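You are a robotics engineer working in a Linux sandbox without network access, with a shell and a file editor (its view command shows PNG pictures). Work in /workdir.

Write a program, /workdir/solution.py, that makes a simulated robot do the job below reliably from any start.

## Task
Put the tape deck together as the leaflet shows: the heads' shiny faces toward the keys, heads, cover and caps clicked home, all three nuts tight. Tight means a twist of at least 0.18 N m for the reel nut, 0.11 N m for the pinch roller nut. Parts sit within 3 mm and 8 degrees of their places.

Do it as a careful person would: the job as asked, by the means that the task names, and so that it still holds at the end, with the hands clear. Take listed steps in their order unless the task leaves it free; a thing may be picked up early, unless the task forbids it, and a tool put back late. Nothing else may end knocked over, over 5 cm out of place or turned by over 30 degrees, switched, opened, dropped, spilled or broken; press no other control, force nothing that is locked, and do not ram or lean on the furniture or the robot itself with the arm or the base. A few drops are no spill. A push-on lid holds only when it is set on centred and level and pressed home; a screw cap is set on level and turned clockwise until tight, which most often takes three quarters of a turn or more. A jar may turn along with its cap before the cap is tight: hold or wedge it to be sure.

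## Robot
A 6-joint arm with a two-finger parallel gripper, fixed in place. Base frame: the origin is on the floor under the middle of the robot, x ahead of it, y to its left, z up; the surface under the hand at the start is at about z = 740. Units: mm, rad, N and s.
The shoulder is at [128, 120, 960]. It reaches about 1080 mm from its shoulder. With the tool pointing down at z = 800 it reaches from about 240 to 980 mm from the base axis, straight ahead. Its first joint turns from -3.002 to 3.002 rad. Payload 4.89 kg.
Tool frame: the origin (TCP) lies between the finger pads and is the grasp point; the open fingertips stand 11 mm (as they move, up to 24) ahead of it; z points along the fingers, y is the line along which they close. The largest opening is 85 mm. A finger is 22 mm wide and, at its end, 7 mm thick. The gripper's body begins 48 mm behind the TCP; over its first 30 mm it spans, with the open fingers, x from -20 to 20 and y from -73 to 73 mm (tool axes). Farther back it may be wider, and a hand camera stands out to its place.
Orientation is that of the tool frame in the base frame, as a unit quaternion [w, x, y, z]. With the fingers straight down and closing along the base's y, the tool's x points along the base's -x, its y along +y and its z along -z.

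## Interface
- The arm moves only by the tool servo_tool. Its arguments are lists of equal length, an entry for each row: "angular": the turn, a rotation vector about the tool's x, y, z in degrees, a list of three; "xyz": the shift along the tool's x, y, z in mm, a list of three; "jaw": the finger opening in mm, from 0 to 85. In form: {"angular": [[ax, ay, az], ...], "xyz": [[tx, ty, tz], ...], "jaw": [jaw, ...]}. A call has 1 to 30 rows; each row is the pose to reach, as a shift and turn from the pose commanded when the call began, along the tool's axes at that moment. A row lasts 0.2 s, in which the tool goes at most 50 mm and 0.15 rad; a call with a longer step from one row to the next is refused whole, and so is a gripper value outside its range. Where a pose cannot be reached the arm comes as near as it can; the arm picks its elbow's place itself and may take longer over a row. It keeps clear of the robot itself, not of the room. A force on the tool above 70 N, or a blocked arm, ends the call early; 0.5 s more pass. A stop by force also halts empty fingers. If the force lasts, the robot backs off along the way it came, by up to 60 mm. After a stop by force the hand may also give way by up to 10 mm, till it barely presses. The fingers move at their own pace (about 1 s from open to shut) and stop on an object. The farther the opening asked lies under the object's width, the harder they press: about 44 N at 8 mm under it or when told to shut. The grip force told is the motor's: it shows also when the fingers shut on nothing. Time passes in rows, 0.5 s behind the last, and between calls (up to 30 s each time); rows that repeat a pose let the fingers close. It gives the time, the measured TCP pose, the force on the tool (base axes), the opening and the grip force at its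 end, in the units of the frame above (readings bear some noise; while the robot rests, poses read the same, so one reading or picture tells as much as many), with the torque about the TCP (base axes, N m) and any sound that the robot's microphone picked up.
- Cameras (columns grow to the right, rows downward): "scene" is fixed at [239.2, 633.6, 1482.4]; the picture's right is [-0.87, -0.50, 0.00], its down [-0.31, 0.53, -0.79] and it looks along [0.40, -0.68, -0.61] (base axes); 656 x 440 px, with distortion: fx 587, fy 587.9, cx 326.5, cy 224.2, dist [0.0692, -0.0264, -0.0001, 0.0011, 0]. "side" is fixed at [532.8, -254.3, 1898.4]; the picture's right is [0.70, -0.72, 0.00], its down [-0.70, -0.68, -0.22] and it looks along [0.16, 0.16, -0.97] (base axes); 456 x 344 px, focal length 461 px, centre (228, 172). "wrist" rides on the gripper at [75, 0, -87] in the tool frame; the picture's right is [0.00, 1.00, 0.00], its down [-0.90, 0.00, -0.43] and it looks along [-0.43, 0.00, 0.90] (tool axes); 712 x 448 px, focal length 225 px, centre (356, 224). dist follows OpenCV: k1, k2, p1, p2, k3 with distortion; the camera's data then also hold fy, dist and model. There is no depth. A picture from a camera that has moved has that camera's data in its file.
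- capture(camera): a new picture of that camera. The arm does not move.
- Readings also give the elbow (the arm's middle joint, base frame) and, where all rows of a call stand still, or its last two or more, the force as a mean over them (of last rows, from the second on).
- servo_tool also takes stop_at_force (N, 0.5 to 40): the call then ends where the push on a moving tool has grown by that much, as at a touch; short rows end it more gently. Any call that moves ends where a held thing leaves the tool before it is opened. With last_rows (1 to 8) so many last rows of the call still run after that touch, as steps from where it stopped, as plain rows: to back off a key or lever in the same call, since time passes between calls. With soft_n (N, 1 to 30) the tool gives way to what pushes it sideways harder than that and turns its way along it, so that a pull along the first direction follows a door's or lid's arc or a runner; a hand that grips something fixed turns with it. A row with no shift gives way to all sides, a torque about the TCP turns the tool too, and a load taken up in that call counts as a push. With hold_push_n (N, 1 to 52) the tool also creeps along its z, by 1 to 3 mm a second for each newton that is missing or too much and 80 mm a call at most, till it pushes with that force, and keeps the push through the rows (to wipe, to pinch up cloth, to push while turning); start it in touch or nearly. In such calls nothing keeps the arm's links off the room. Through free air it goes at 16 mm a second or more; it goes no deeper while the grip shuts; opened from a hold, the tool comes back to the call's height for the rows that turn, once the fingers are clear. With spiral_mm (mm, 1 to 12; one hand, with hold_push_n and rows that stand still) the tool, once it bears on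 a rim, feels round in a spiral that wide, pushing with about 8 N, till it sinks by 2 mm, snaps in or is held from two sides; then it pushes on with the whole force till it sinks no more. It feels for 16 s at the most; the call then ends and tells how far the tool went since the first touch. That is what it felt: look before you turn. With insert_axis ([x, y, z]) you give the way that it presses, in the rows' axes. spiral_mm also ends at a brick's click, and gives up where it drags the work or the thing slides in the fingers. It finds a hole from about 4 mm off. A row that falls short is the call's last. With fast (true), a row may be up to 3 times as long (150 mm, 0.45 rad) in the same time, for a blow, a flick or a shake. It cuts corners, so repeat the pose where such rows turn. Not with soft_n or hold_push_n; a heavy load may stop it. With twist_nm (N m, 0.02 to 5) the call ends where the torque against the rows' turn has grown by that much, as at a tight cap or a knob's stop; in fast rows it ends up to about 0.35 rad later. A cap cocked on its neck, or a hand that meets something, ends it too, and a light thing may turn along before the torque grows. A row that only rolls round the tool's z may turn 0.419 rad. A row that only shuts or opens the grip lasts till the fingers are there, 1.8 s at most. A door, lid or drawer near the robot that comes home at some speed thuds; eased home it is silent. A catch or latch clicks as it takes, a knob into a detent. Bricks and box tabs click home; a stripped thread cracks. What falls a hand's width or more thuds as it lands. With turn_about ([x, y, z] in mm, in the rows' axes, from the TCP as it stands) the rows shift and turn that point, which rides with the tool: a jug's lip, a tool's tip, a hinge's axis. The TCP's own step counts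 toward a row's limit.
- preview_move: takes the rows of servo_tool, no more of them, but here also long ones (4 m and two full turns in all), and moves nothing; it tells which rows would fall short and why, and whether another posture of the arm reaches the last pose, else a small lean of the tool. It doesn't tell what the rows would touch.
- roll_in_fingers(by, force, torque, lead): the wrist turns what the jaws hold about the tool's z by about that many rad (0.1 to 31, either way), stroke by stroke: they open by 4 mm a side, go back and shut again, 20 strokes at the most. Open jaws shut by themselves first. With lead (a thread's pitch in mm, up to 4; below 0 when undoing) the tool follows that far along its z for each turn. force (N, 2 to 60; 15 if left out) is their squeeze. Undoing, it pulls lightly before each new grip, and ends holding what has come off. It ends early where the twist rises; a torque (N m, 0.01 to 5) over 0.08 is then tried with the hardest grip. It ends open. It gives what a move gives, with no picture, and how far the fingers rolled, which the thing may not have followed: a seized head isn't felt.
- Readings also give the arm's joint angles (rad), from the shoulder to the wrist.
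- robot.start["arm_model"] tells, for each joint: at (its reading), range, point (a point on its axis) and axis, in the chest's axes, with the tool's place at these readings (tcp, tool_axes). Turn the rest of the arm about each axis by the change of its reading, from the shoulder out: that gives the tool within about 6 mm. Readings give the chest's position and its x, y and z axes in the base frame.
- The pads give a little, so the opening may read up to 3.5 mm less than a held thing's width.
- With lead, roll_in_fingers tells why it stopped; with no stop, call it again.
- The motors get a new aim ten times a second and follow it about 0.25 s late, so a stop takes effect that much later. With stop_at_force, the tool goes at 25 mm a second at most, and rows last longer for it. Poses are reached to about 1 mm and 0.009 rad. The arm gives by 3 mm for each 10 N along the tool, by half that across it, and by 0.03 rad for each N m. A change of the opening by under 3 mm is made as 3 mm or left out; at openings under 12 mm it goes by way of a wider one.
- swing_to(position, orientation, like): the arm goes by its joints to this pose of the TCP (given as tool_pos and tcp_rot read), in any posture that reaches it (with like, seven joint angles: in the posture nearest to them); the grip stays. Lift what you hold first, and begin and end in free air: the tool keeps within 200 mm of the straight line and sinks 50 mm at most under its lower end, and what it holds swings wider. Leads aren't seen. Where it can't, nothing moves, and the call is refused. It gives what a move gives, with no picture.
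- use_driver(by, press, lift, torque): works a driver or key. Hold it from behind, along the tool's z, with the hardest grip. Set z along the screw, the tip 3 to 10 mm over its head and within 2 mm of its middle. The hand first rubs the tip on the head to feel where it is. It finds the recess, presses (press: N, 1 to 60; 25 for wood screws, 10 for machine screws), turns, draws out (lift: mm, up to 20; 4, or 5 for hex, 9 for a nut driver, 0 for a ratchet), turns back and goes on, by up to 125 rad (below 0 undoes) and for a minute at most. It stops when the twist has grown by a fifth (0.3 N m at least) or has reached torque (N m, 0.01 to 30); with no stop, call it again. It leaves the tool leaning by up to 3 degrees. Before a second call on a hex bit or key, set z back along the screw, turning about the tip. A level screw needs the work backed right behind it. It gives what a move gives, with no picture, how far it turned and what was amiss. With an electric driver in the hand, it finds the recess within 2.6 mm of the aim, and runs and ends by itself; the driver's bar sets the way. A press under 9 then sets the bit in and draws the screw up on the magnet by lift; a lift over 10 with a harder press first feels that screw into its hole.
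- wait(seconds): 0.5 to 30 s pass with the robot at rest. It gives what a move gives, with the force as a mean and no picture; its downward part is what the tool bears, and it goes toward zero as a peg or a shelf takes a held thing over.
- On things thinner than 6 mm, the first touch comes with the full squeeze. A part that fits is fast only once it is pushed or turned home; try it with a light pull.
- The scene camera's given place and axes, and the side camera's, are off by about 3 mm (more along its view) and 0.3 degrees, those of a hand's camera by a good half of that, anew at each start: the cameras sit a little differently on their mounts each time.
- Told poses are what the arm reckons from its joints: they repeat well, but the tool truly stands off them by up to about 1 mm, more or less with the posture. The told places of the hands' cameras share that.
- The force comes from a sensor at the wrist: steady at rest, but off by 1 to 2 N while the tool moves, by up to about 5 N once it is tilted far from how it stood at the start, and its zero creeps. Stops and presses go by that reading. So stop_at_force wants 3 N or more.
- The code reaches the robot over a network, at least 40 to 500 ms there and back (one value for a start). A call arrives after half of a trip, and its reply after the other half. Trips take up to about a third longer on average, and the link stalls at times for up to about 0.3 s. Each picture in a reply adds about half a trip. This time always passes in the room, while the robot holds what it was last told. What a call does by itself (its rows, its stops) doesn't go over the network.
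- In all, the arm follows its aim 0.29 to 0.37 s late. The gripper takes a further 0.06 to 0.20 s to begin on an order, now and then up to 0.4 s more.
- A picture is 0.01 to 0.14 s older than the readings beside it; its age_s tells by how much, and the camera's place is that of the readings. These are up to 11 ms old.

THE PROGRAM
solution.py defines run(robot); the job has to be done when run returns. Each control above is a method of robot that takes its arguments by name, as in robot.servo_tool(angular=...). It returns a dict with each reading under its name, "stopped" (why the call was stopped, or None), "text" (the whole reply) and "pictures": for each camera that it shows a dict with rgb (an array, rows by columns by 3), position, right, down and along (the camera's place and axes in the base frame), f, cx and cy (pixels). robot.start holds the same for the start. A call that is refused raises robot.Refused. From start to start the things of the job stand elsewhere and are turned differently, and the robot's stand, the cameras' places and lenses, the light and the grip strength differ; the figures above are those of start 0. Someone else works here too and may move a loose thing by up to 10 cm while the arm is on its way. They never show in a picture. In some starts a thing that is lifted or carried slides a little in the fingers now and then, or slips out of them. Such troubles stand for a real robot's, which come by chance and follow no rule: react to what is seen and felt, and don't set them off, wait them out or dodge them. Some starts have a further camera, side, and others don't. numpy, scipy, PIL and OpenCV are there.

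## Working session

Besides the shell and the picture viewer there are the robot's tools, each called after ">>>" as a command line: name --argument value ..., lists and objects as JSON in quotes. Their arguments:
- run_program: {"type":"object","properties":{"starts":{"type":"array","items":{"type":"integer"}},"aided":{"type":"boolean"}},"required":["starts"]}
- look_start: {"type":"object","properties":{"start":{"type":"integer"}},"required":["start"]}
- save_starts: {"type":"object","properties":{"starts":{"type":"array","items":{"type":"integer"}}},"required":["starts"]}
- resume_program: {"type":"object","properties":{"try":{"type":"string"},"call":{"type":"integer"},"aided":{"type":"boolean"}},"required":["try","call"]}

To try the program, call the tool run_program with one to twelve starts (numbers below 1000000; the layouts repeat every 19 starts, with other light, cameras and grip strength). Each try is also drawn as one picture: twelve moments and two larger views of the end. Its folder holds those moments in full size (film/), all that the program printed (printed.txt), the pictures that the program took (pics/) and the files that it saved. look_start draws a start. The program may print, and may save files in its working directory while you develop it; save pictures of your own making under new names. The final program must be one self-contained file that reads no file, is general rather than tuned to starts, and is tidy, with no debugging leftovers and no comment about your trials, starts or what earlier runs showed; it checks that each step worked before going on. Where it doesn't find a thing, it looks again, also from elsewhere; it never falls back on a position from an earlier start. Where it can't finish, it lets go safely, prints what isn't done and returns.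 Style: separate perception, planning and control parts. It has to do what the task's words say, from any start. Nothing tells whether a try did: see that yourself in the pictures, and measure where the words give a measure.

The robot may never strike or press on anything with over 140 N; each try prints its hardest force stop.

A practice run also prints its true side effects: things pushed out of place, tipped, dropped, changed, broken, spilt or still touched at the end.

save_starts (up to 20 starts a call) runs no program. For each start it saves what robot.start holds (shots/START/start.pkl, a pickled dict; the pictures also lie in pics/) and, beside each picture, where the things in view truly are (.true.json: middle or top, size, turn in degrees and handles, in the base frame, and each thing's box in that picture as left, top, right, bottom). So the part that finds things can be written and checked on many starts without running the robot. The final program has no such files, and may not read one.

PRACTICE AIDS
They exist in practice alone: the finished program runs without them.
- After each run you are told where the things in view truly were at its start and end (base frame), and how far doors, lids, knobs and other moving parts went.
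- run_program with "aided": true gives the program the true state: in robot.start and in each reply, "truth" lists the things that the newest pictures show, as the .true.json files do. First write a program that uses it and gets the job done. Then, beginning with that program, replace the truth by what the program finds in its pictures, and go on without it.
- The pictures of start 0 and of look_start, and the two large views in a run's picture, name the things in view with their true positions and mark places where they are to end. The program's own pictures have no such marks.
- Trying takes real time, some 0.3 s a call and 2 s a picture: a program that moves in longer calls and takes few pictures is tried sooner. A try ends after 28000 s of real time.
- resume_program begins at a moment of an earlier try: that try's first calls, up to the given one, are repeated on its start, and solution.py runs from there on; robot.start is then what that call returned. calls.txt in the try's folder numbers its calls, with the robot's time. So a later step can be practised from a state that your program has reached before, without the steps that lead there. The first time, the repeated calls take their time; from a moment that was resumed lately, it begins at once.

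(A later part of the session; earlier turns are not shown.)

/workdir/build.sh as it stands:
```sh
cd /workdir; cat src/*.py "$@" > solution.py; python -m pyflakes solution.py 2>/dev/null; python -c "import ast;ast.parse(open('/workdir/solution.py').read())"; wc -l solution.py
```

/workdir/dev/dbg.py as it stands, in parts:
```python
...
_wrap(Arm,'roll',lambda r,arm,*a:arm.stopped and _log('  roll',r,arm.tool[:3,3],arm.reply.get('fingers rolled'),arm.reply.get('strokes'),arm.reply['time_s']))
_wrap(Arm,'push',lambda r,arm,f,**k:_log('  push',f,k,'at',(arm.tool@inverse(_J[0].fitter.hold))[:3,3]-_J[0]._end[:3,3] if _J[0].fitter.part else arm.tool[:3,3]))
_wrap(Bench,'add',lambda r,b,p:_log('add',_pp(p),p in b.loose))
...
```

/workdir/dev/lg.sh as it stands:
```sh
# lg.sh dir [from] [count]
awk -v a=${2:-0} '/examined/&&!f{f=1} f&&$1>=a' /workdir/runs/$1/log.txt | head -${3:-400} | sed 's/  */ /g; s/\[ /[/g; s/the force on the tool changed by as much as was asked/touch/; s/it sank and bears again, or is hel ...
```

>>> run_program --starts '[29,105,114,121,127]' --aided true

```text
start 29: the program crashed; ended at 897 s after 402 calls; force stops 0; side effects: reeler cover is still touched; picture: runs/020_start29/film.png
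truly, at the start (base frame, mm): reel platter middle [667.0, 202.0, 754.0], turned -90.0 degrees; supply reel middle [763.0, 302.0, 755.0], turned -90.0 degrees; guide roller middle [574.0, 426.0, 747.0], turned 121.0 degrees; reel platter middle [667.0, -242.0, 754.0], turned -90.0 degrees; take-up reel middle [763.0, -342.0, 755.0], turned -90.0 degrees; guide roller middle [439.0, -304.0, 747.0], turned 152.0 degrees; capstan sleeve middle [443.0, 148.0, 750.0], turned 54.0 degrees; pinch roller middle [519.0, -413.0, 755.0], turned -85.0 degrees; reel nut middle [653.0, 325.0, 757.0], turned -90.0 degrees; roller cap middle [595.0, 290.0, 755.0], turned -90.0 degrees; reel nut middle [653.0, -365.0, 757.0], turned -90.0 degrees; roller cap middle [424.0, -139.0, 746.0], turned -27.0 degrees; erase head middle [555.0, 162.0, 757.0], turned -30.0 degrees; record head middle [448.0, 198.0, 748.0], turned -102.0 degrees; playback head middle [478.0, 294.0, 748.0], turned 26.0 degrees; head cover middle [474.0, -57.0, 757.0], turned 87.0 degrees
truly, at the end (base frame, mm): reel platter middle [667.0, 202.0, 754.0], turned -90.0 degrees; supply reel middle [763.0, 302.0, 755.0], turned -90.0 degrees; guide roller middle [574.0, 426.0, 747.0], turned 121.0 degrees; reel platter middle [667.0, -242.0, 754.0], turned -90.0 degrees; take-up reel middle [763.0, -342.0, 755.0], turned -90.0 degrees; guide roller middle [439.0, -304.0, 747.0], turned 152.0 degrees; capstan sleeve middle [404.0, 237.0, 750.0], turned 54.0 degrees; pinch roller middle [519.0, -413.0, 755.0], turned -85.0 degrees; reel nut middle [653.0, 325.0, 757.0], turned -90.0 degrees; roller cap middle [595.0, 290.0, 755.0], turned -90.0 degrees; reel nut middle [653.0, -365.0, 757.0], turned -90.0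 degrees; roller cap middle [424.0, -139.0, 746.0], turned -27.0 degrees; erase head middle [582.0, 28.0, 822.0], turned -90.0 degrees; record head middle [582.0, 0.0, 822.0], turned -90.0 degrees; playback head middle [583.0, -28.0, 823.0], turned -90.0 degrees; head cover middle [440.0, -38.0, 756.0], turned 87.0 degrees
Again: the erase head left the fingers
Again: the erase head left the fingers
Again: the erase head slid too far in the fingers
Again: the playback head is not on its seat
Traceback (most recent call last):
  File "solution.py", line 2449, in run
    try: _run(R())
         ~~~~^^^^^
  File "solution.py", line 2376, in run
    job.assemble()
    ~~~~~~~~~~~~^^
  File "solution.py", line 2282, in assemble
    self.advance(seat)
    ~~~~~~~~~~~~^^^^^^
  File "solution.py", line 2289, in advance
    return self.fitter.drag(part, move)
           ~~~~~~~~~~~~~~~~^^^^^^^^^^^^
  File "solution.py", line 2138, in drag
    arm.push(4, stretch(arm.tool, pose(plan.way) @ arm.tool, 1.5))
    ~~~~~~~~^^^^^^^^^^^^^^^^^^^^^^^^^^^^^^^^^^^^^^^^^^^^^^^^^^^^^^
  File "solution.py", line 2393, in w
    r=orig(*a,**k); fn(r,*a,**k); return r
                    ~~^^^^^^^^^^
TypeError: <lambda>() takes 3 positional arguments but 4 were given

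start 105: the program crashed; ended at 510 s after 233 calls; force stops 0; side effects: reeler cover is still touched; picture: runs/020_start105/film.png
truly, at the start (base frame, mm): reel platter middle [667.0, 202.0, 754.0], turned -90.0 degrees; supply reel middle [763.0, 302.0, 755.0], turned -90.0 degrees; guide roller middle [574.0, 426.0, 747.0], turned 121.0 degrees; reel platter middle [667.0, -242.0, 754.0], turned -90.0 degrees; take-up reel middle [763.0, -342.0, 755.0], turned -90.0 degrees; guide roller middle [439.0, -304.0, 747.0], turned 152.0 degrees; capstan sleeve middle [443.0, 148.0, 750.0], turned 54.0 degrees; pinch roller middle [519.0, -413.0, 755.0], turned -85.0 degrees; reel nut middle [653.0, 325.0, 757.0], turned -90.0 degrees; roller cap middle [595.0, 290.0, 755.0], turned -90.0 degrees; reel nut middle [653.0, -365.0, 757.0], turned -90.0 degrees; roller cap middle [424.0, -139.0, 746.0], turned -27.0 degrees; erase head middle [555.0, 162.0, 757.0], turned -30.0 degrees; record head middle [448.0, 198.0, 748.0], turned -102.0 degrees; playback head middle [478.0, 294.0, 748.0], turned 26.0 degrees; head cover middle [474.0, -57.0, 757.0], turned 87.0 degrees
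truly, at the end (base frame, mm): reel platter middle [667.0, 202.0, 754.0], turned -90.0 degrees; supply reel middle [763.0, 302.0, 755.0], turned -90.0 degrees; guide roller middle [574.0, 426.0, 747.0], turned 121.0 degrees; reel platter middle [667.0, -242.0, 754.0], turned -90.0 degrees; take-up reel middle [763.0, -342.0, 755.0], turned -90.0 degrees; guide roller middle [439.0, -304.0, 747.0], turned 152.0 degrees; capstan sleeve middle [443.0, 148.0, 750.0], turned 54.0 degrees; pinch roller middle [519.0, -413.0, 755.0], turned -85.0 degrees; reel nut middle [653.0, 325.0, 757.0], turned -90.0 degrees; roller cap middle [595.0, 290.0, 755.0], turned -90.0 degrees; reel nut middle [653.0, -365.0, 757.0], turned -90.0 degrees; roller cap middle [424.0, -139.0, 746.0], turned -27.0 degrees; erase head middle [582.0, 28.0, 822.0], turned -90.0 degrees; record head middle [582.0, 0.0, 822.0], turned -90.0 degrees; playback head middle [582.0, -28.0, 823.0], turned -90.0 degrees; head cover middle [440.0, -38.0, 756.0], turned 87.0 degrees
Traceback (most recent call last):
  File "solution.py", line 2449, in run
    try: _run(R())
         ~~~~^^^^^
  File "solution.py", line 2376, in run
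    job.assemble()
    ~~~~~~~~~~~~^^
  File "solution.py", line 2282, in assemble
    self.advance(seat)
    ~~~~~~~~~~~~^^^^^^
  File "solution.py", line 2289, in advance
    return self.fitter.drag(part, move)
           ~~~~~~~~~~~~~~~~^^^^^^^^^^^^
  File "solution.py", line 2138, in drag
    arm.push(4, stretch(arm.tool, pose(plan.way) @ arm.tool, 1.5))
    ~~~~~~~~^^^^^^^^^^^^^^^^^^^^^^^^^^^^^^^^^^^^^^^^^^^^^^^^^^^^^^
  File "solution.py", line 2393, in w
    r=orig(*a,**k); fn(r,*a,**k); return r
                    ~~^^^^^^^^^^
TypeError: <lambda>() takes 3 positional arguments but 4 were given

start 114: the program ran to its end; ended at 1739 s after 614 calls; force stops 0; side effects: none; picture: runs/020_start114/film.png
truly, at the start (base frame, mm): reel platter middle [817.0, 152.0, 754.0], turned -90.0 degrees; supply reel middle [913.0, 252.0, 755.0], turned -90.0 degrees; guide roller middle [565.0, -15.0, 747.0], turned -17.0 degrees; reel platter middle [535.0, -144.0, 745.0], turned 99.0 degrees; take-up reel middle [913.0, -392.0, 755.0], turned -90.0 degrees; guide roller middle [646.0, -452.0, 756.0], turned -127.0 degrees; capstan sleeve middle [650.0, 256.0, 759.0], turned -61.0 degrees; pinch roller middle [598.0, -109.0, 746.0], turned 12.0 degrees; reel nut middle [803.0, 275.0, 757.0], turned -90.0 degrees; roller cap middle [719.0, 124.0, 755.0], turned -111.0 degrees; reel nut middle [594.0, -369.0, 748.0], turned -121.0 degrees; roller cap middle [551.0, -231.0, 746.0], turned 138.0 degrees; erase head middle [631.0, 107.0, 751.0], turned 180.0 degrees; record head middle [596.0, 175.0, 748.0], turned -101.0 degrees; playback head middle [585.0, 137.0, 748.0], turned 56.0 degrees; head cover middle [685.0, -360.0, 767.0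], turned -90.0 degrees
truly, at the end (base frame, mm): reel platter middle [837.0, 2.0, 815.0], turned 74.0 degrees; supply reel middle [837.0, 2.0, 826.0], turned -90.0 degrees; guide roller middle [735.0, 56.0, 817.0], turned -179.0 degrees; reel platter middle [836.0, -142.0, 815.0], turned -66.0 degrees; take-up reel middle [837.0, -142.0, 826.0], turned -90.0 degrees; guide roller middle [734.0, -196.0, 817.0], turned -106.0 degrees; capstan sleeve middle [738.0, -136.0, 820.0], turned 1.0 degrees; pinch roller middle [713.0, -144.0, 816.0], turned -121.0 degrees; reel nut middle [837.0, 2.0, 840.0], turned 134.0 degrees; roller cap middle [735.0, 56.0, 831.0], turned 57.0 degrees; reel nut middle [837.0, -142.0, 840.0], turned 127.0 degrees; roller cap middle [735.0, -196.0, 831.0], turned 15.0 degrees; erase head middle [732.0, -22.0, 822.0], turned -90.0 degrees; record head middle [732.0, -51.0, 823.0], turned -90.0 degrees; playback head middle [732.0, -78.0, 822.0], turned -90.0 degrees; head cover middle [732.0, -50.0, 827.0], turned -90.0 degrees
Again: the reel nut has moved
The tape deck is together.

start 121: the program ran to its end; ended at 1864 s after 665 calls; force stops 0; side effects: none; picture: runs/020_start121/film.png
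truly, at the start (base frame, mm): reel platter middle [400.0, 756.0, 754.0], turned -45.0 degrees; supply reel middle [397.0, 894.0, 755.0], turned -45.0 degrees; guide roller middle [125.0, 559.0, 747.0], turned 139.0 degrees; reel platter middle [713.0, 442.0, 754.0], turned -45.0 degrees; take-up reel middle [852.0, 439.0, 755.0], turned -45.0 degrees; guide roller middle [764.0, 290.0, 756.0], turned -45.0 degrees; capstan sleeve middle [241.0, 701.0, 759.0], turned 72.0 degrees; pinch roller middle [489.0, 303.0, 746.0], turned 174.0 degrees; reel nut middle [303.0, 833.0, 757.0], turned -45.0 degrees; roller cap middle [283.0, 547.0, 746.0], turned 128.0 degrees; reel nut middle [758.0, 205.0, 748.0], turned 23.0 degrees; roller cap middle [725.0, 329.0, 755.0], turned -45.0 degrees; erase head middle [337.0, 639.0, 757.0], turned -175.0 degrees; record head middle [281.0, 653.0, 757.0], turned -138.0 degrees; playback head middle [301.0, 616.0, 757.0], turned -126.0 degrees; head cover middle [604.0, 250.0, 756.0], turned -53.0 degrees
truly, at the end (base frame, mm): reel platter middle [520.0, 663.0, 815.0], turned -84.0 degrees; supply reel middle [520.0, 664.0, 826.0], turned -45.0 degrees; guide roller middle [410.0, 630.0, 817.0], turned 19.0 degrees; reel platter middle [621.0, 562.0, 815.0], turned 164.0 degrees; take-up reel middle [621.0, 561.0, 826.0], turned 138.0 degrees; guide roller middle [588.0, 452.0, 817.0], turned 145.0 degrees; capstan sleeve middle [548.0, 497.0, 820.0], turned 130.0 degrees; pinch roller middle [535.0, 473.0, 816.0], turned -151.0 degrees; reel nut middle [520.0, 664.0, 840.0], turned -107.0 degrees; roller cap middle [410.0, 630.0, 831.0], turned 34.0 degrees; reel nut middle [622.0, 562.0, 840.0], turned 162.0 degrees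; roller cap middle [588.0, 452.0, 831.0], turned -166.0 degrees; erase head middle [463.0, 572.0, 822.0], turned -45.0 degrees; record head middle [482.0, 553.0, 822.0], turned -45.0 degrees; playback head middle [502.0, 533.0, 822.0], turned -45.0 degrees; head cover middle [482.0, 553.0, 826.0], turned 135.0 degrees
Again: the reel nut left the fingers
The tape deck is together.

start 127: the program ran to its end; ended at 1887 s after 647 calls; force stops 0; side effects: none; picture: runs/020_start127/film.png
truly, at the start (base frame, mm): reel platter middle [767.0, 252.0, 754.0], turned -90.0 degrees; supply reel middle [863.0, 352.0, 755.0], turned -90.0 degrees; guide roller middle [604.0, 388.0, 756.0], turned 100.0 degrees; reel platter middle [767.0, -192.0, 754.0], turned -90.0 degrees; take-up reel middle [863.0, -292.0, 755.0], turned -90.0 degrees; guide roller middle [571.0, -71.0, 747.0], turned 139.0 degrees; capstan sleeve middle [496.0, 310.0, 750.0], turned 88.0 degrees; pinch roller middle [586.0, -352.0, 751.0], turned 122.0 degrees; reel nut middle [753.0, 375.0, 757.0], turned -90.0 degrees; roller cap middle [655.0, 208.0, 755.0], turned -148.0 degrees; reel nut middle [518.0, -148.0, 748.0], turned 94.0 degrees; roller cap middle [674.0, -397.0, 746.0], turned -175.0 degrees; erase head middle [543.0, 361.0, 748.0], turned -46.0 degrees; record head middle [554.0, 161.0, 748.0], turned -135.0 degrees; playback head middle [594.0, 216.0, 757.0], turned 168.0 degrees; head cover middle [581.0, -252.0, 756.0], turned 94.0 degrees
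truly, at the end (base frame, mm): reel platter middle [786.0, 102.0, 815.0], turned 85.0 degrees; supply reel middle [787.0, 101.0, 826.0], turned 90.0 degrees; guide roller middle [684.0, -97.0, 817.0], turned -142.0 degrees; reel platter middle [787.0, -42.0, 815.0], turned 78.0 degrees; take-up reel middle [787.0, -43.0, 826.0], turned -90.0 degrees; guide roller middle [685.0, 156.0, 817.0], turned 49.0 degrees; capstan sleeve middle [689.0, -36.0, 820.0], turned 143.0 degrees; pinch roller middle [662.0, -44.0, 816.0], turned -12.0 degrees; reel nut middle [787.0, 102.0, 840.0], turned 167.0 degrees; roller cap middle [685.0, 156.0, 831.0], turned 33.0 degrees; reel nut middle [787.0, -42.0, 840.0], turned -10.0 degrees; roller cap middle [685.0, -96.0, 831.0], turned -24.0 degrees; erase head middle [682.0, 77.0, 822.0], turned -90.0 degrees; record head middle [682.0, 50.0, 822.0], turned -90.0 degrees; playback head middle [682.0, 22.0, 822.0], turned -90.0 degrees; head cover middle [682.0, 50.0, 826.0], turned 90.0 degrees
Again: the guide roller left the fingers
The tape deck is together.
```

```bash
cd /workdir; sed -i "s/lambda r,arm,f,\*\*k:_log('  push'/lambda r,arm,f,*a,**k:_log('  push'/" dev/dbg.py; sh build.sh dev/dbg.py; W=170 sh dev/lg.sh 020_start29 140 200; tail -5 runs/020_start105/log.txt | cut -c1-200
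```

```text
2452 solution.py
144 examined 19 missing [] clutter [([639.0, -584.0, 746.0], 115)]
144 PLAN erase head [551.6 157.7 757. ] up[10. 0. 0.] s146 e0.47 c0.52 -> [364.1 358.7 748. ] up[1. 0. 0.] lean 40>40 tip[1.9 0. 2.3] cost 22.2 cpu 98
148 there True erase head [550.1 155.6 757. ] up[10. 0. 0.] s158 e0.53 c-0.29 pic 71 err[-1. -1.1 0. ] tilt90
151 took gap 18.0
154 inhand [-0.1 -0.9 0.4] 0 e0.59 c-0.27 pic 72 err[-2.2 -1. 0.6] tilt90
154 deck [0. 0.]
156 t 328.8 [378. 359.5 768.8] F [-0.5 -0.9 1.5] gap 18.0 r 14: touch 
156 lower [0.4 -0.1 0.5]
165 add erase head [365.4 358.5 748. ] up[10. 0. -0.] s153 e0.40 c0.40 True
165 PLAN erase head [365.4 358.5 748. ] up[10. 0. -0.] s153 e0.40 c0.40 -> erase head up[0. -0. 1.] lean 50>40 tip[2.9 0. -1.2] cost 10.3 cpu 101
168 there True erase head [365.4 358.4 748. ] up[10. 0. -0.] s142 e0.50 c0.68 pic 76 err[-0.6 -0.5 0. ] tilt90
171 took gap 18.0
172 t 358.2 [514.1 122.8 871.6] F [-1. -0.9 -1.7] gap 0.0 r 18: the held thing left the tool 
172 carry failed [514.1 122.8 871.6] [581. 7.8 861.2] stopped in row 18: the held thing left the tool; the commanded pose is now the measured one
172 ## Again: the erase head left the fingers
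187 add erase head [462.6 212.2 749. ] up[0. 10. 0.] s119 e0.37 c0.46 True
187 examined 3 missing [] clutter [([639.0, -584.0, 746.0], 115)]
187 PLAN erase head [462.6 212.2 749. ] up[0. 10. 0.] s119 e0.37 c0.46 -> [344.1 338.7 748. ] up[1. 0. 0.] lean 45>45 tip[0. 0. -4.] cost 30.9 cpu 114
190 there True erase head [462.3 211.8 749. ] up[0. 10. 0.] s122 e0.42 c0.16 pic 84 err[-1.1 -0.3 0. ] tilt90
193 took gap 25.9
194 t 407.8 [417.6 280.7 790.8] F [-0.3 0. 2.5] gap 0.0 r 10: the held thing left the tool 
194 carry failed [417.6 280.7 790.8] [348.1 355.8 787. ] stopped in row 10: the held thing left the tool; the commanded pose is now the measured one
194 ## Again: the erase head left the fingers
215 add erase head [436.8 230.1 749. ] up[0. 10. -0.] s75 e0.32 c0.53 True
215 examined 3 missing [] clutter [([639.0, -584.0, 746.0], 115)]
215 PLAN erase head [436.8 230.1 749. ] up[0. 10. -0.] s75 e0.32 c0.53 -> [344.1 338.7 748. ] up[1. 0. 0.] lean 55>35 tip[-1.7 2.5 -4. ] cost 30.1 cpu 135
218 there True erase head [437.9 230.8 749. ] up[0. 10. -0.] s82 e0.42 c-0.04 pic 95 err[-2.4 -2.5 0. ] tilt90
221 took gap 25.6
223 inhand [-0.8 -0.3 5. ] -25 e0.42 c-0.28 pic 96 err[-1.8 0.7 1.9] tilt93
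223 deck [0. 0.]
223 ## Again: the erase head slid too far in the fingers
225 inhand [-1. -0.5 3.7] -29 e0.46 c0.18 pic 97 err[0.9 -1.3 4.1] tilt91
225 deck [0. 0.]
227 t 481.2 [358.4 343.7 765.9] F [-0.4 -1.4 1.1] gap 25.9 r 13: touch 
227 lower [0.4 -0.4 4.4]
250 add erase head [343.1 338.6 749. ] up[-0. 10. 0.] s101 e0.35 c0.51 True
250 examined 1 missing [] clutter [([639.0, -584.0, 746.0], 115)]
250 PLAN erase head [343.1 338.6 749. ] up[-0. 10. 0.] s101 e0.35 c0.51 -> [344.1 338.7 748. ] up[1. 0. 0.] lean 60>30 tip[-1.5 2.6 -4. ] cost 28.8 cpu 147
253 there True erase head [341.3 338.9 749. ] up[-0. 10. 0.] s109 e0.44 c0.15 pic 108 err[-0.6 -1.4 0. ] tilt90
256 took gap 25.9
258 inhand [-0.7 -0.8 1.2] -25 e0.53 c-0.35 pic 109 err[-1.2 -0.6 1.3] tilt90
258 deck [0. 0.]
260 t 543.8 [349.3 354.1 771.1] F [0.5 0. 1.5] gap 25.9 r 13: touch 
260 lower [0.5 -0.2 4.2]
269 add erase head [344.3 334.2 748. ] up[10. 0. -0.] s153 e0.47 c0.36 True
269 PLAN erase head [344.3 334.2 748. ] up[10. 0. -0.] s153 e0.47 c0.36 -> erase head up[0. -0. 1.] lean 50>40 tip[2.9 0. -1.2] cost 10.3 cpu 150
273 there True erase head [344.8 334.3 748. ] up[10. 0. -0.] s154 e0.55 c0.67 pic 113 err[-0.7 -0.9 0. ] tilt90
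276 took gap 18.0
278 inhand [-0.6 -0. -1. ] 0 e0.35 c0.02 pic 114 err[-0.6 -0. 1. ] tilt0
278 deck [0.3 0.2]
280 t 586.0 [582. 7.6 853. ] F [-0.5 -1.3 -1.7] gap 18.0 r 8: touch 
280 lower [0.2 -0.3 8. ]
281 t 601.9 [583.4 10.3 848.7] F [-1. -1.9 5.4] gap 18.0 r 8: sank [1.6, 3.0, -3.5] 
281 push 9 {'spiral_mm': 2.5} at [0.8 2.7 4.1]
282 t 604.4 [583.4 9.7 842.3] F [-5.1 -1.6 9.8] gap 18.0 snap 
282 push 15 {} at [0.8 2.3 -2.1]
285 on_seat 1 [-0. 0.4 0.1] e0.46 c0.08 pic 115 err[-0.6 -1.3 1.1] tilt1
285 ## Mounted: erase head
285 PLAN record head [443.9 198.5 748. ] up[10. 0. 0.] s164 e0.51 c0.68 -> record head up[0. -0. 1.] lean 50>40 tip[2.9 0. -1.2] cost 10.3 cpu 151
288 there True record head [444.4 198.4 748. ] up[10. 0. 0.] s202 e0.71 c0.71 pic 116 err[-0.6 -1.4 0. ] tilt90
291 took gap 18.0
293 inhand [-0.7 0. 0.2] 0 e0.44 c0.05 pic 117 err[-0.4 0.3 1.1] tilt0
293 deck [0.3 0.1]
295 t 634.0 [582. -19.9 851.9] F [0.2 -0.9 -1.6] gap 18.0 r 8: touch 
295 lower [-0. -0.1 8. ]
296 t 644.9 [582.6 -18.8 845.2] F [-0.1 -0.9 5. ] gap 18.0 r 8: sank [0.5, 1.0, -6.0] 
296 push 9 {'spiral_mm': 2.5} at [0.1 1.2 1.6]
297 push 15 {} at [0.4 0.8 -1.1]
300 on_seat 1 [-0. 0.3 1.3] e0.39 c0.20 pic 118 err[-0.7 -1.3 0.3] tilt0
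303 t 661.8 [581. -1.6 860.8] F [0. 0.3 -0.4] gap 0.0 r 12: touch 
304 t 664.4 [581. -1.5 858.5] F [-5.6 1.7 28.6] gap 0.0 snap 
304 push 36.0 {} at [581. -1.5 858.5]
306 pressed ['snap']
307 on_seat 1 [-0.1 0. -0.2] e0.52 c0.49 pic 119 err[-0.9 -1.3 0.8] tilt0
307 ## Mounted: record head
307 PLAN playback head [477.8 288.4 748.9] up[10. -0. 0.] s191 e0.61 c0.62 leans -> [444.1 278.7 748. ] up[1. 0. 0.] lean 2>0 tip[-4. 3. -4.] cost 17.8 cpu 155
310 there True playback head [477.5 288.5 748.9] up[10. -0. 0.] s229 e0.64 c0.76 pic 120 err[-0.9 -1.7 0.8] tilt90
313 took gap 25.9
315 inhand [-1.1 -0.1 1.1] 0 e0.37 c-0.28 pic 121 err[-1.5 0.7 2. ] tilt91
315 deck [0. 0.]
317 t 691.5 [449.3 281.1 768.2] F [0.6 0.2 0.8] gap 25.9 r 14: touch 
317 lower [0. -0. 2.1]
326 add playback head [444.5 276.9 748. ] up[10. 0. 0.] s176 e0.52 c0.50 True
326 PLAN playback head [444.5 276.9 748. ] up[10. 0. 0.] s176 e0.52 c0.50 -> playback head up[0. -0. 1.] lean 50>40 tip[2.9 0. -1.2] cost 10.3 cpu 158
330 there True playback head [444.9 276.9 748. ] up[10. 0. 0.] s181 e0.67 c0.56 pic 125 err[-0.5 -1.2 0. ] tilt90
333 took gap 18.0
335 inhand [-0.4 0.1 0.1] -1 e0.36 c-0.07 pic 126 err[-0.8 -3.4 1.2] tilt1
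335 deck [0.3 0.3]
337 t 733.2 [582.2 -48.7 852.4] F [-1. -1.2 -2.4] gap 18.0 r 7: touch 
337 lower [0.5 -0.2 8.2]
338 push 9 {'spiral_mm': 2.5} at [-2. 1. 3.8]
339 push 15 {} at [-1.4 0.8 3.5]
342 on_seat 1 [-0. 0.1 7.2] e0.32 c0.00 pic 127 err[-42.8 9.7 15.2] tilt90
349 on_seat 3 [0. -0. 8.6] e0.06 c0.00 pic 130 err[-43. 9.7 16.6] tilt90
349 ## Again: the playback head is not on its seat
363 add playback head [622.4 -36.5 815.6] up[-10. 0. -0.] s166 e0.57 c0.45 leans True
363 examined 3 missing [] clutter [([639.0, -584.0, 746.0], 115)]
363 PLAN playback head [622.4 -36.5 815.6] up[-10. 0. -0.] s166 e0.57 c0.45 leans -> [444.1 278.7 748. ] up[-1. 0. 0.] lean 0>0 tip[3. 0. 0.] cost 22.5 cpu 169
366 there True playback head [622.5 -36.3 815.6] up[-10. 0. -0.] s191 e0.51 c0.65 pic 138 err[-1.2 -1.5 0.6] tilt90
369 took gap 18.0
371 inhand [0.1 -0.7 0.4] 1 e0.32 c0.22 pic 139 err[-1.2 -0.9 0.8] tilt90
371 deck [0.2 -0.4]
373 t 820.3 [445.3 278.8 770.2] F [0.1 -0.4 0.6] gap 18.0 r 13: touch 
373 lower [0.9 -0. 1.1]
382 add playback head [444.7 278.2 748. ] up[-10. 0. -0.] s154 e0.38 c0.48 True
382 PLAN playback head [444.7 278.2 748. ] up[-10. 0. -0.] s154 e0.38 c0.48 -> playback head up[0. -0. 1.] lean 55>35 tip[-1.7 0. 2.5] cost 15.6 cpu 175
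385 there True playback head [444.2 278. 748. ] up[-10. 0. -0.] s151 e0.66 c0.35 pic 143 err[-1.3 -0.7 0. ] tilt90
388 took gap 18.0
391 inhand [-0.6 -0.1 1.6] 0 e0.49 c-0.85 pic 144 err[-0.4 0.4 1.4] tilt1
391 deck [0.1 0.2]
393 t 858.7 [582.1 -13.1 855.7] F [0.5 -0.8 1.5] gap 18.0 r 7: touch 
393 lower [0.4 -0.2 8.4]
394 t 870.8 [584. -11.2 849.6] F [0.6 0. 8.9] gap 18.0 r 8: sank [2.0, 1.6, -5.8] 
394 push 9 {'spiral_mm': 2.5} at [1.7 1.3 2.7]
395 t 873.4 [583.7 -11.1 845.9] F [-2.5 0.5 11.5] gap 18.0 snap 
395 push 15 {} at [1.4 1.2 -0.9]
398 on_seat 1 [0. 0.1 0. ] e0.47 c0.00 pic 145 err[-1.9 -1.3 0. ] tilt3
398 ## Mounted: playback head
398 PLAN head cover [473.5 -58.2 761.4] up[-0. -0. 10.] s654 e0.64 c0.48 leans -> None
401 t 890.4 [473.7 -58.2 796.8] F [0.9 0.4 -0.1] gap 0.0 r 11: touch 
402 cpu 179.952566837 MB 510 sim 896.7
229   on_seat 1 [-0.   0.1  0.6] e0.51 c0.15 pic 89 err[ 0.4 -0.9  0.6] tilt0
229 ## Mounted: playback head
229 PLAN head cover [474.6 -57.5 760.5] up[-0.  0. 10.] s595 e0.54 c0.43 -> None
232   t 504.0 [474.6 -57.3 796.9] F [-1.3 -0.3  1.1] gap 0.0  r 12: the force on the tool changed by as much as was asked  
233 cpu 115.070458849 MB 483 sim 510.2
```

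>>> run_program --starts '[105,116,122,125,131,138]' --aided true

```text
start 105: the program ran to its end; ended at 1875 s after 660 calls; force stops 0; side effects: none; picture: runs/021_start105/film.png
truly, at the start (base frame, mm): reel platter middle [667.0, 202.0, 754.0], turned -90.0 degrees; supply reel middle [763.0, 302.0, 755.0], turned -90.0 degrees; guide roller middle [574.0, 426.0, 747.0], turned 121.0 degrees; reel platter middle [667.0, -242.0, 754.0], turned -90.0 degrees; take-up reel middle [763.0, -342.0, 755.0], turned -90.0 degrees; guide roller middle [439.0, -304.0, 747.0], turned 152.0 degrees; capstan sleeve middle [443.0, 148.0, 750.0], turned 54.0 degrees; pinch roller middle [519.0, -413.0, 755.0], turned -85.0 degrees; reel nut middle [653.0, 325.0, 757.0], turned -90.0 degrees; roller cap middle [595.0, 290.0, 755.0], turned -90.0 degrees; reel nut middle [653.0, -365.0, 757.0], turned -90.0 degrees; roller cap middle [424.0, -139.0, 746.0], turned -27.0 degrees; erase head middle [555.0, 162.0, 757.0], turned -30.0 degrees; record head middle [448.0, 198.0, 748.0], turned -102.0 degrees; playback head middle [478.0, 294.0, 748.0], turned 26.0 degrees; head cover middle [474.0, -57.0, 757.0], turned 87.0 degrees
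truly, at the end (base frame, mm): reel platter middle [687.0, 51.0, 815.0], turned 100.0 degrees; supply reel middle [687.0, 51.0, 826.0], turned -90.0 degrees; guide roller middle [585.0, 105.0, 817.0], turned -73.0 degrees; reel platter middle [687.0, -92.0, 815.0], turned 75.0 degrees; take-up reel middle [687.0, -93.0, 826.0], turned 90.0 degrees; guide roller middle [586.0, -147.0, 817.0], turned -41.0 degrees; capstan sleeve middle [589.0, -86.0, 820.0], turned 111.0 degrees; pinch roller middle [563.0, -95.0, 816.0], turned 80.0 degrees; reel nut middle [687.0, 51.0, 840.0], turned 159.0 degrees; roller cap middle [585.0, 105.0, 831.0], turned 72.0 degrees; reel nut middle [687.0, -93.0, 840.0], turned 166.0 degrees; roller cap middle [585.0, -147.0, 831.0], turned -147.0 degrees; erase head middle [582.0, 27.0, 822.0], turned -90.0 degrees; record head middle [582.0, -1.0, 823.0], turned -90.0 degrees; playback head middle [582.0, -29.0, 822.0], turned -90.0 degrees; head cover middle [582.0, -1.0, 826.0], turned -90.0 degrees
Again: the guide roller left the fingers
Again: the reel nut left the fingers
The tape deck is together.

start 116: the program ran to its end; ended at 2103 s after 780 calls; force stops 0; side effects: none; picture: runs/021_start116/film.png
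truly, at the start (base frame, mm): reel platter middle [767.0, 302.0, 754.0], turned -90.0 degrees; supply reel middle [863.0, 402.0, 755.0], turned -90.0 degrees; guide roller middle [687.0, 533.0, 747.0], turned -27.0 degrees; reel platter middle [767.0, -142.0, 754.0], turned -90.0 degrees; take-up reel middle [863.0, -242.0, 755.0], turned -90.0 degrees; guide roller middle [642.0, -329.0, 752.0], turned -32.0 degrees; capstan sleeve middle [669.0, 357.0, 759.0], turned 88.0 degrees; pinch roller middle [603.0, -243.0, 755.0], turned 36.0 degrees; reel nut middle [753.0, 425.0, 757.0], turned -90.0 degrees; roller cap middle [612.0, 299.0, 755.0], turned -73.0 degrees; reel nut middle [753.0, -265.0, 757.0], turned -90.0 degrees; roller cap middle [597.0, -293.0, 755.0], turned 107.0 degrees; erase head middle [663.0, 288.0, 757.0], turned 91.0 degrees; record head middle [543.0, 366.0, 748.0], turned -82.0 degrees; playback head middle [598.0, 384.0, 757.0], turned 70.0 degrees; head cover middle [547.0, -149.0, 761.0], turned -2.0 degrees
truly, at the end (base frame, mm): reel platter middle [787.0, 152.0, 815.0], turned 138.0 degrees; supply reel middle [786.0, 151.0, 826.0], turned 86.0 degrees; guide roller middle [685.0, 206.0, 817.0], turned -136.0 degrees; reel platter middle [787.0, 7.0, 815.0], turned 56.0 degrees; take-up reel middle [787.0, 8.0, 826.0], turned -90.0 degrees; guide roller middle [685.0, -46.0, 817.0], turned -173.0 degrees; capstan sleeve middle [689.0, 14.0, 820.0], turned 141.0 degrees; pinch roller middle [663.0, 6.0, 816.0], turned 63.0 degrees; reel nut middle [787.0, 152.0, 840.0], turned 146.0 degrees; roller cap middle [685.0, 206.0, 831.0], turned -134.0 degrees; reel nut middle [787.0, 8.0, 840.0], turned 154.0 degrees; roller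 cap middle [685.0, -46.0, 831.0], turned -106.0 degrees; erase head middle [682.0, 128.0, 822.0], turned -90.0 degrees; record head middle [682.0, 99.0, 822.0], turned -90.0 degrees; playback head middle [682.0, 71.0, 822.0], turned -90.0 degrees; head cover middle [682.0, 100.0, 826.0], turned 90.0 degrees
Again: the playback head left the fingers
Again: the playback head is not on its seat
Again: the pinch roller left the fingers
Again: the guide roller left the fingers
Again: the reel nut left the fingers
The tape deck is together.

start 122: the program ran to its end; ended at 782 s after 456 calls; force stops 0; side effects: none; picture: runs/021_start122/film.png
truly, at the start (base frame, mm): reel platter middle [717.0, 252.0, 754.0], turned -90.0 degrees; supply reel middle [813.0, 352.0, 755.0], turned -90.0 degrees; guide roller middle [550.0, 452.0, 747.0], turned 118.0 degrees; reel platter middle [717.0, -192.0, 754.0], turned -90.0 degrees; take-up reel middle [813.0, -292.0, 755.0], turned -90.0 degrees; guide roller middle [548.0, -222.0, 756.0], turned 126.0 degrees; capstan sleeve middle [507.0, 232.0, 750.0], turned -158.0 degrees; pinch roller middle [551.0, -314.0, 755.0], turned -64.0 degrees; reel nut middle [703.0, 375.0, 757.0], turned -90.0 degrees; roller cap middle [572.0, 223.0, 755.0], turned 23.0 degrees; reel nut middle [612.0, -395.0, 748.0], turned 10.0 degrees; roller cap middle [612.0, -340.0, 755.0], turned 75.0 degrees; erase head middle [531.0, 288.0, 749.0], turned 158.0 degrees; record head middle [491.0, 167.0, 748.0], turned 45.0 degrees; playback head middle [516.0, 383.0, 748.0], turned 104.0 degrees; head cover middle [487.0, -26.0, 755.0], turned 38.0 degrees
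truly, at the end (base frame, mm): reel platter middle [717.0, 252.0, 754.0], turned -90.0 degrees; supply reel middle [813.0, 352.0, 755.0], turned -90.0 degrees; guide roller middle [550.0, 452.0, 747.0], turned 118.0 degrees; reel platter middle [717.0, -192.0, 754.0], turned -90.0 degrees; take-up reel middle [813.0, -292.0, 755.0], turned -90.0 degrees; guide roller middle [548.0, -222.0, 756.0], turned 126.0 degrees; capstan sleeve middle [507.0, 232.0, 750.0], turned -158.0 degrees; pinch roller middle [551.0, -314.0, 755.0], turned -64.0 degrees; reel nut middle [703.0, 375.0, 757.0], turned -90.0 degrees; roller cap middle [572.0, 223.0, 755.0], turned 23.0 degrees; reel nut middle [612.0, -395.0, 748.0], turned 10.0 degrees; roller cap middle [612.0, -340.0, 755.0], turned 75.0 degrees; erase head middle [632.0, 78.0, 822.0], turned -90.0 degrees; record head middle [399.0, 290.0, 748.0], turned -74.0 degrees; playback head middle [632.0, 22.0, 822.0], turned -90.0 degrees; head cover middle [487.0, -26.0, 755.0], turned 38.0 degrees
Again: the fingers did not get hold of the record head
Again: the way to the record head was blocked
Stopped: the record head could not be mounted
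Not done: record head, head cover, capstan sleeve, pinch roller, pinch roller nut, left guide roller, right guide roller, left roller cap, right roller cap, left reel platter, right reel platter, supply reel, take-up reel, left reel nut, right reel nut

start 125: the program ran to its end; ended at 1929 s after 599 calls; force stops 0; side effects: none; picture: runs/021_start125/film.png
truly, at the start (base frame, mm): reel platter middle [717.0, 152.0, 754.0], turned -90.0 degrees; supply reel middle [813.0, 252.0, 755.0], turned -90.0 degrees; guide roller middle [361.0, 261.0, 747.0], turned -126.0 degrees; reel platter middle [717.0, -292.0, 754.0], turned -90.0 degrees; take-up reel middle [813.0, -392.0, 755.0], turned -90.0 degrees; guide roller middle [612.0, -500.0, 747.0], turned -130.0 degrees; capstan sleeve middle [645.0, 175.0, 759.0], turned -90.0 degrees; pinch roller middle [498.0, -374.0, 746.0], turned 141.0 degrees; reel nut middle [703.0, 275.0, 757.0], turned -90.0 degrees; roller cap middle [525.0, 63.0, 746.0], turned 157.0 degrees; reel nut middle [703.0, -415.0, 757.0], turned -90.0 degrees; roller cap middle [532.0, -421.0, 749.0], turned -91.0 degrees; erase head middle [523.0, 171.0, 748.0], turned 65.0 degrees; record head middle [559.0, 272.0, 757.0], turned -142.0 degrees; playback head middle [511.0, 111.0, 748.0], turned 134.0 degrees; head cover middle [585.0, -360.0, 767.0], turned -90.0 degrees
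truly, at the end (base frame, mm): reel platter middle [737.0, 1.0, 815.0], turned 94.0 degrees; supply reel middle [737.0, 1.0, 826.0], turned -90.0 degrees; guide roller middle [635.0, 56.0, 817.0], turned 24.0 degrees; reel platter middle [737.0, -142.0, 815.0], turned 73.0 degrees; take-up reel middle [737.0, -142.0, 826.0], turned 90.0 degrees; guide roller middle [635.0, -196.0, 817.0], turned -167.0 degrees; capstan sleeve middle [639.0, -136.0, 820.0], turned -30.0 degrees; pinch roller middle [614.0, -144.0, 816.0], turned 22.0 degrees; reel nut middle [737.0, 2.0, 840.0], turned 132.0 degrees; roller cap middle [636.0, 56.0, 831.0], turned 71.0 degrees; reel nut middle [737.0, -142.0, 840.0], turned 164.0 degrees; roller cap middle [635.0, -196.0, 830.0], turned 103.0 degrees; erase head middle [632.0, -22.0, 822.0], turned -90.0 degrees; record head middle [632.0, -50.0, 823.0], turned -90.0 degrees; playback head middle [632.0, -78.0, 822.0], turned -90.0 degrees; head cover middle [632.0, -50.0, 826.0], turned -90.0 degrees
The tape deck is together.

start 131: the program ran to its end; ended at 1804 s after 625 calls; force stops 1, the hardest at 70 N; side effects: none; picture: runs/021_start131/film.png
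truly, at the start (base frame, mm): reel platter middle [717.0, 202.0, 754.0], turned -90.0 degrees; supply reel middle [813.0, 302.0, 755.0], turned -90.0 degrees; guide roller middle [607.0, 438.0, 747.0], turned -47.0 degrees; reel platter middle [717.0, -242.0, 754.0], turned -90.0 degrees; take-up reel middle [813.0, -342.0, 755.0], turned -90.0 degrees; guide roller middle [444.0, -140.0, 747.0], turned -107.0 degrees; capstan sleeve middle [547.0, 223.0, 759.0], turned 134.0 degrees; pinch roller middle [487.0, -85.0, 746.0], turned -174.0 degrees; reel nut middle [703.0, 325.0, 757.0], turned -90.0 degrees; roller cap middle [426.0, 148.0, 746.0], turned -50.0 degrees; reel nut middle [512.0, -246.0, 748.0], turned 3.0 degrees; roller cap middle [513.0, -343.0, 746.0], turned -130.0 degrees; erase head middle [511.0, 307.0, 748.0], turned -99.0 degrees; record head middle [525.0, 258.0, 748.0], turned -155.0 degrees; playback head middle [615.0, 240.0, 757.0], turned -151.0 degrees; head cover middle [585.0, -310.0, 767.0], turned -90.0 degrees
truly, at the end (base frame, mm): reel platter middle [737.0, 52.0, 815.0], turned 60.0 degrees; supply reel middle [736.0, 52.0, 826.0], turned -90.0 degrees; guide roller middle [635.0, -145.0, 817.0], turned -147.0 degrees; reel platter middle [737.0, -92.0, 815.0], turned 84.0 degrees; take-up reel middle [736.0, -92.0, 826.0], turned -90.0 degrees; guide roller middle [635.0, 107.0, 817.0], turned 89.0 degrees; capstan sleeve middle [639.0, -86.0, 820.0], turned -173.0 degrees; pinch roller middle [613.0, -94.0, 816.0], turned -158.0 degrees; reel nut middle [737.0, 52.0, 840.0], turned 162.0 degrees; roller cap middle [635.0, 106.0, 831.0], turned 130.0 degrees; reel nut middle [737.0, -92.0, 840.0], turned -103.0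 degrees; roller cap middle [635.0, -146.0, 831.0], turned 101.0 degrees; record head middle [632.0, 0.0, 822.0], turned -90.0 degrees; playback head middle [632.0, -28.0, 822.0], turned -90.0 degrees; head cover middle [632.0, 0.0, 826.0], turned -90.0 degrees; pinch roller nut middle [613.0, -94.0, 830.0], turned 129.0 degrees
Again: the take-up reel left the fingers
The tape deck is together.

start 138: the program ran to its end; ended at 2222 s after 823 calls; force stops 0; side effects: none; picture: runs/021_start138/film.png
truly, at the start (base frame, mm): reel platter middle [767.0, 202.0, 754.0], turned -90.0 degrees; supply reel middle [863.0, 302.0, 755.0], turned -90.0 degrees; guide roller middle [666.0, 376.0, 756.0], turned -113.0 degrees; reel platter middle [458.0, -104.0, 745.0], turned -50.0 degrees; take-up reel middle [863.0, -342.0, 755.0], turned -90.0 degrees; guide roller middle [635.0, -444.0, 747.0], turned 106.0 degrees; capstan sleeve middle [615.0, 220.0, 759.0], turned 77.0 degrees; pinch roller middle [640.0, -211.0, 755.0], turned -55.0 degrees; reel nut middle [753.0, 325.0, 757.0], turned -90.0 degrees; roller cap middle [557.0, 184.0, 746.0], turned 135.0 degrees; reel nut middle [583.0, -376.0, 752.0], turned -138.0 degrees; roller cap middle [562.0, -243.0, 746.0], turned -126.0 degrees; erase head middle [580.0, 287.0, 748.0], turned -80.0 degrees; record head middle [655.0, 173.0, 757.0], turned 4.0 degrees; playback head middle [604.0, 322.0, 757.0], turned -179.0 degrees; head cover middle [635.0, -310.0, 767.0], turned -90.0 degrees
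truly, at the end (base frame, mm): reel platter middle [787.0, 51.0, 815.0], turned 124.0 degrees; supply reel middle [787.0, 51.0, 826.0], turned 90.0 degrees; guide roller middle [685.0, 106.0, 817.0], turned -56.0 degrees; reel platter middle [787.0, -92.0, 815.0], turned 144.0 degrees; take-up reel middle [787.0, -92.0, 826.0], turned 90.0 degrees; guide roller middle [685.0, -147.0, 817.0], turned -81.0 degrees; capstan sleeve middle [689.0, -87.0, 820.0], turned 139.0 degrees; pinch roller middle [663.0, -95.0, 816.0], turned -116.0 degrees; reel nut middle [787.0, 51.0, 840.0], turned 135.0 degrees; roller cap middle [685.0, 106.0, 830.0], turned -124.0 degrees; reel nut middle [787.0, -93.0, 840.0], turned 105.0 degrees; roller cap middle [685.0, -147.0, 831.0], turned 97.0 degrees; erase head middle [682.0, 28.0, 823.0], turned -90.0 degrees; record head middle [682.0, -1.0, 822.0], turned -90.0 degrees; playback head middle [682.0, -29.0, 823.0], turned -90.0 degrees; head cover middle [682.0, -1.0, 827.0], turned -90.0 degrees
Again: the way to the erase head was blocked
Again: the erase head is not on its seat
The tape deck is together.
```

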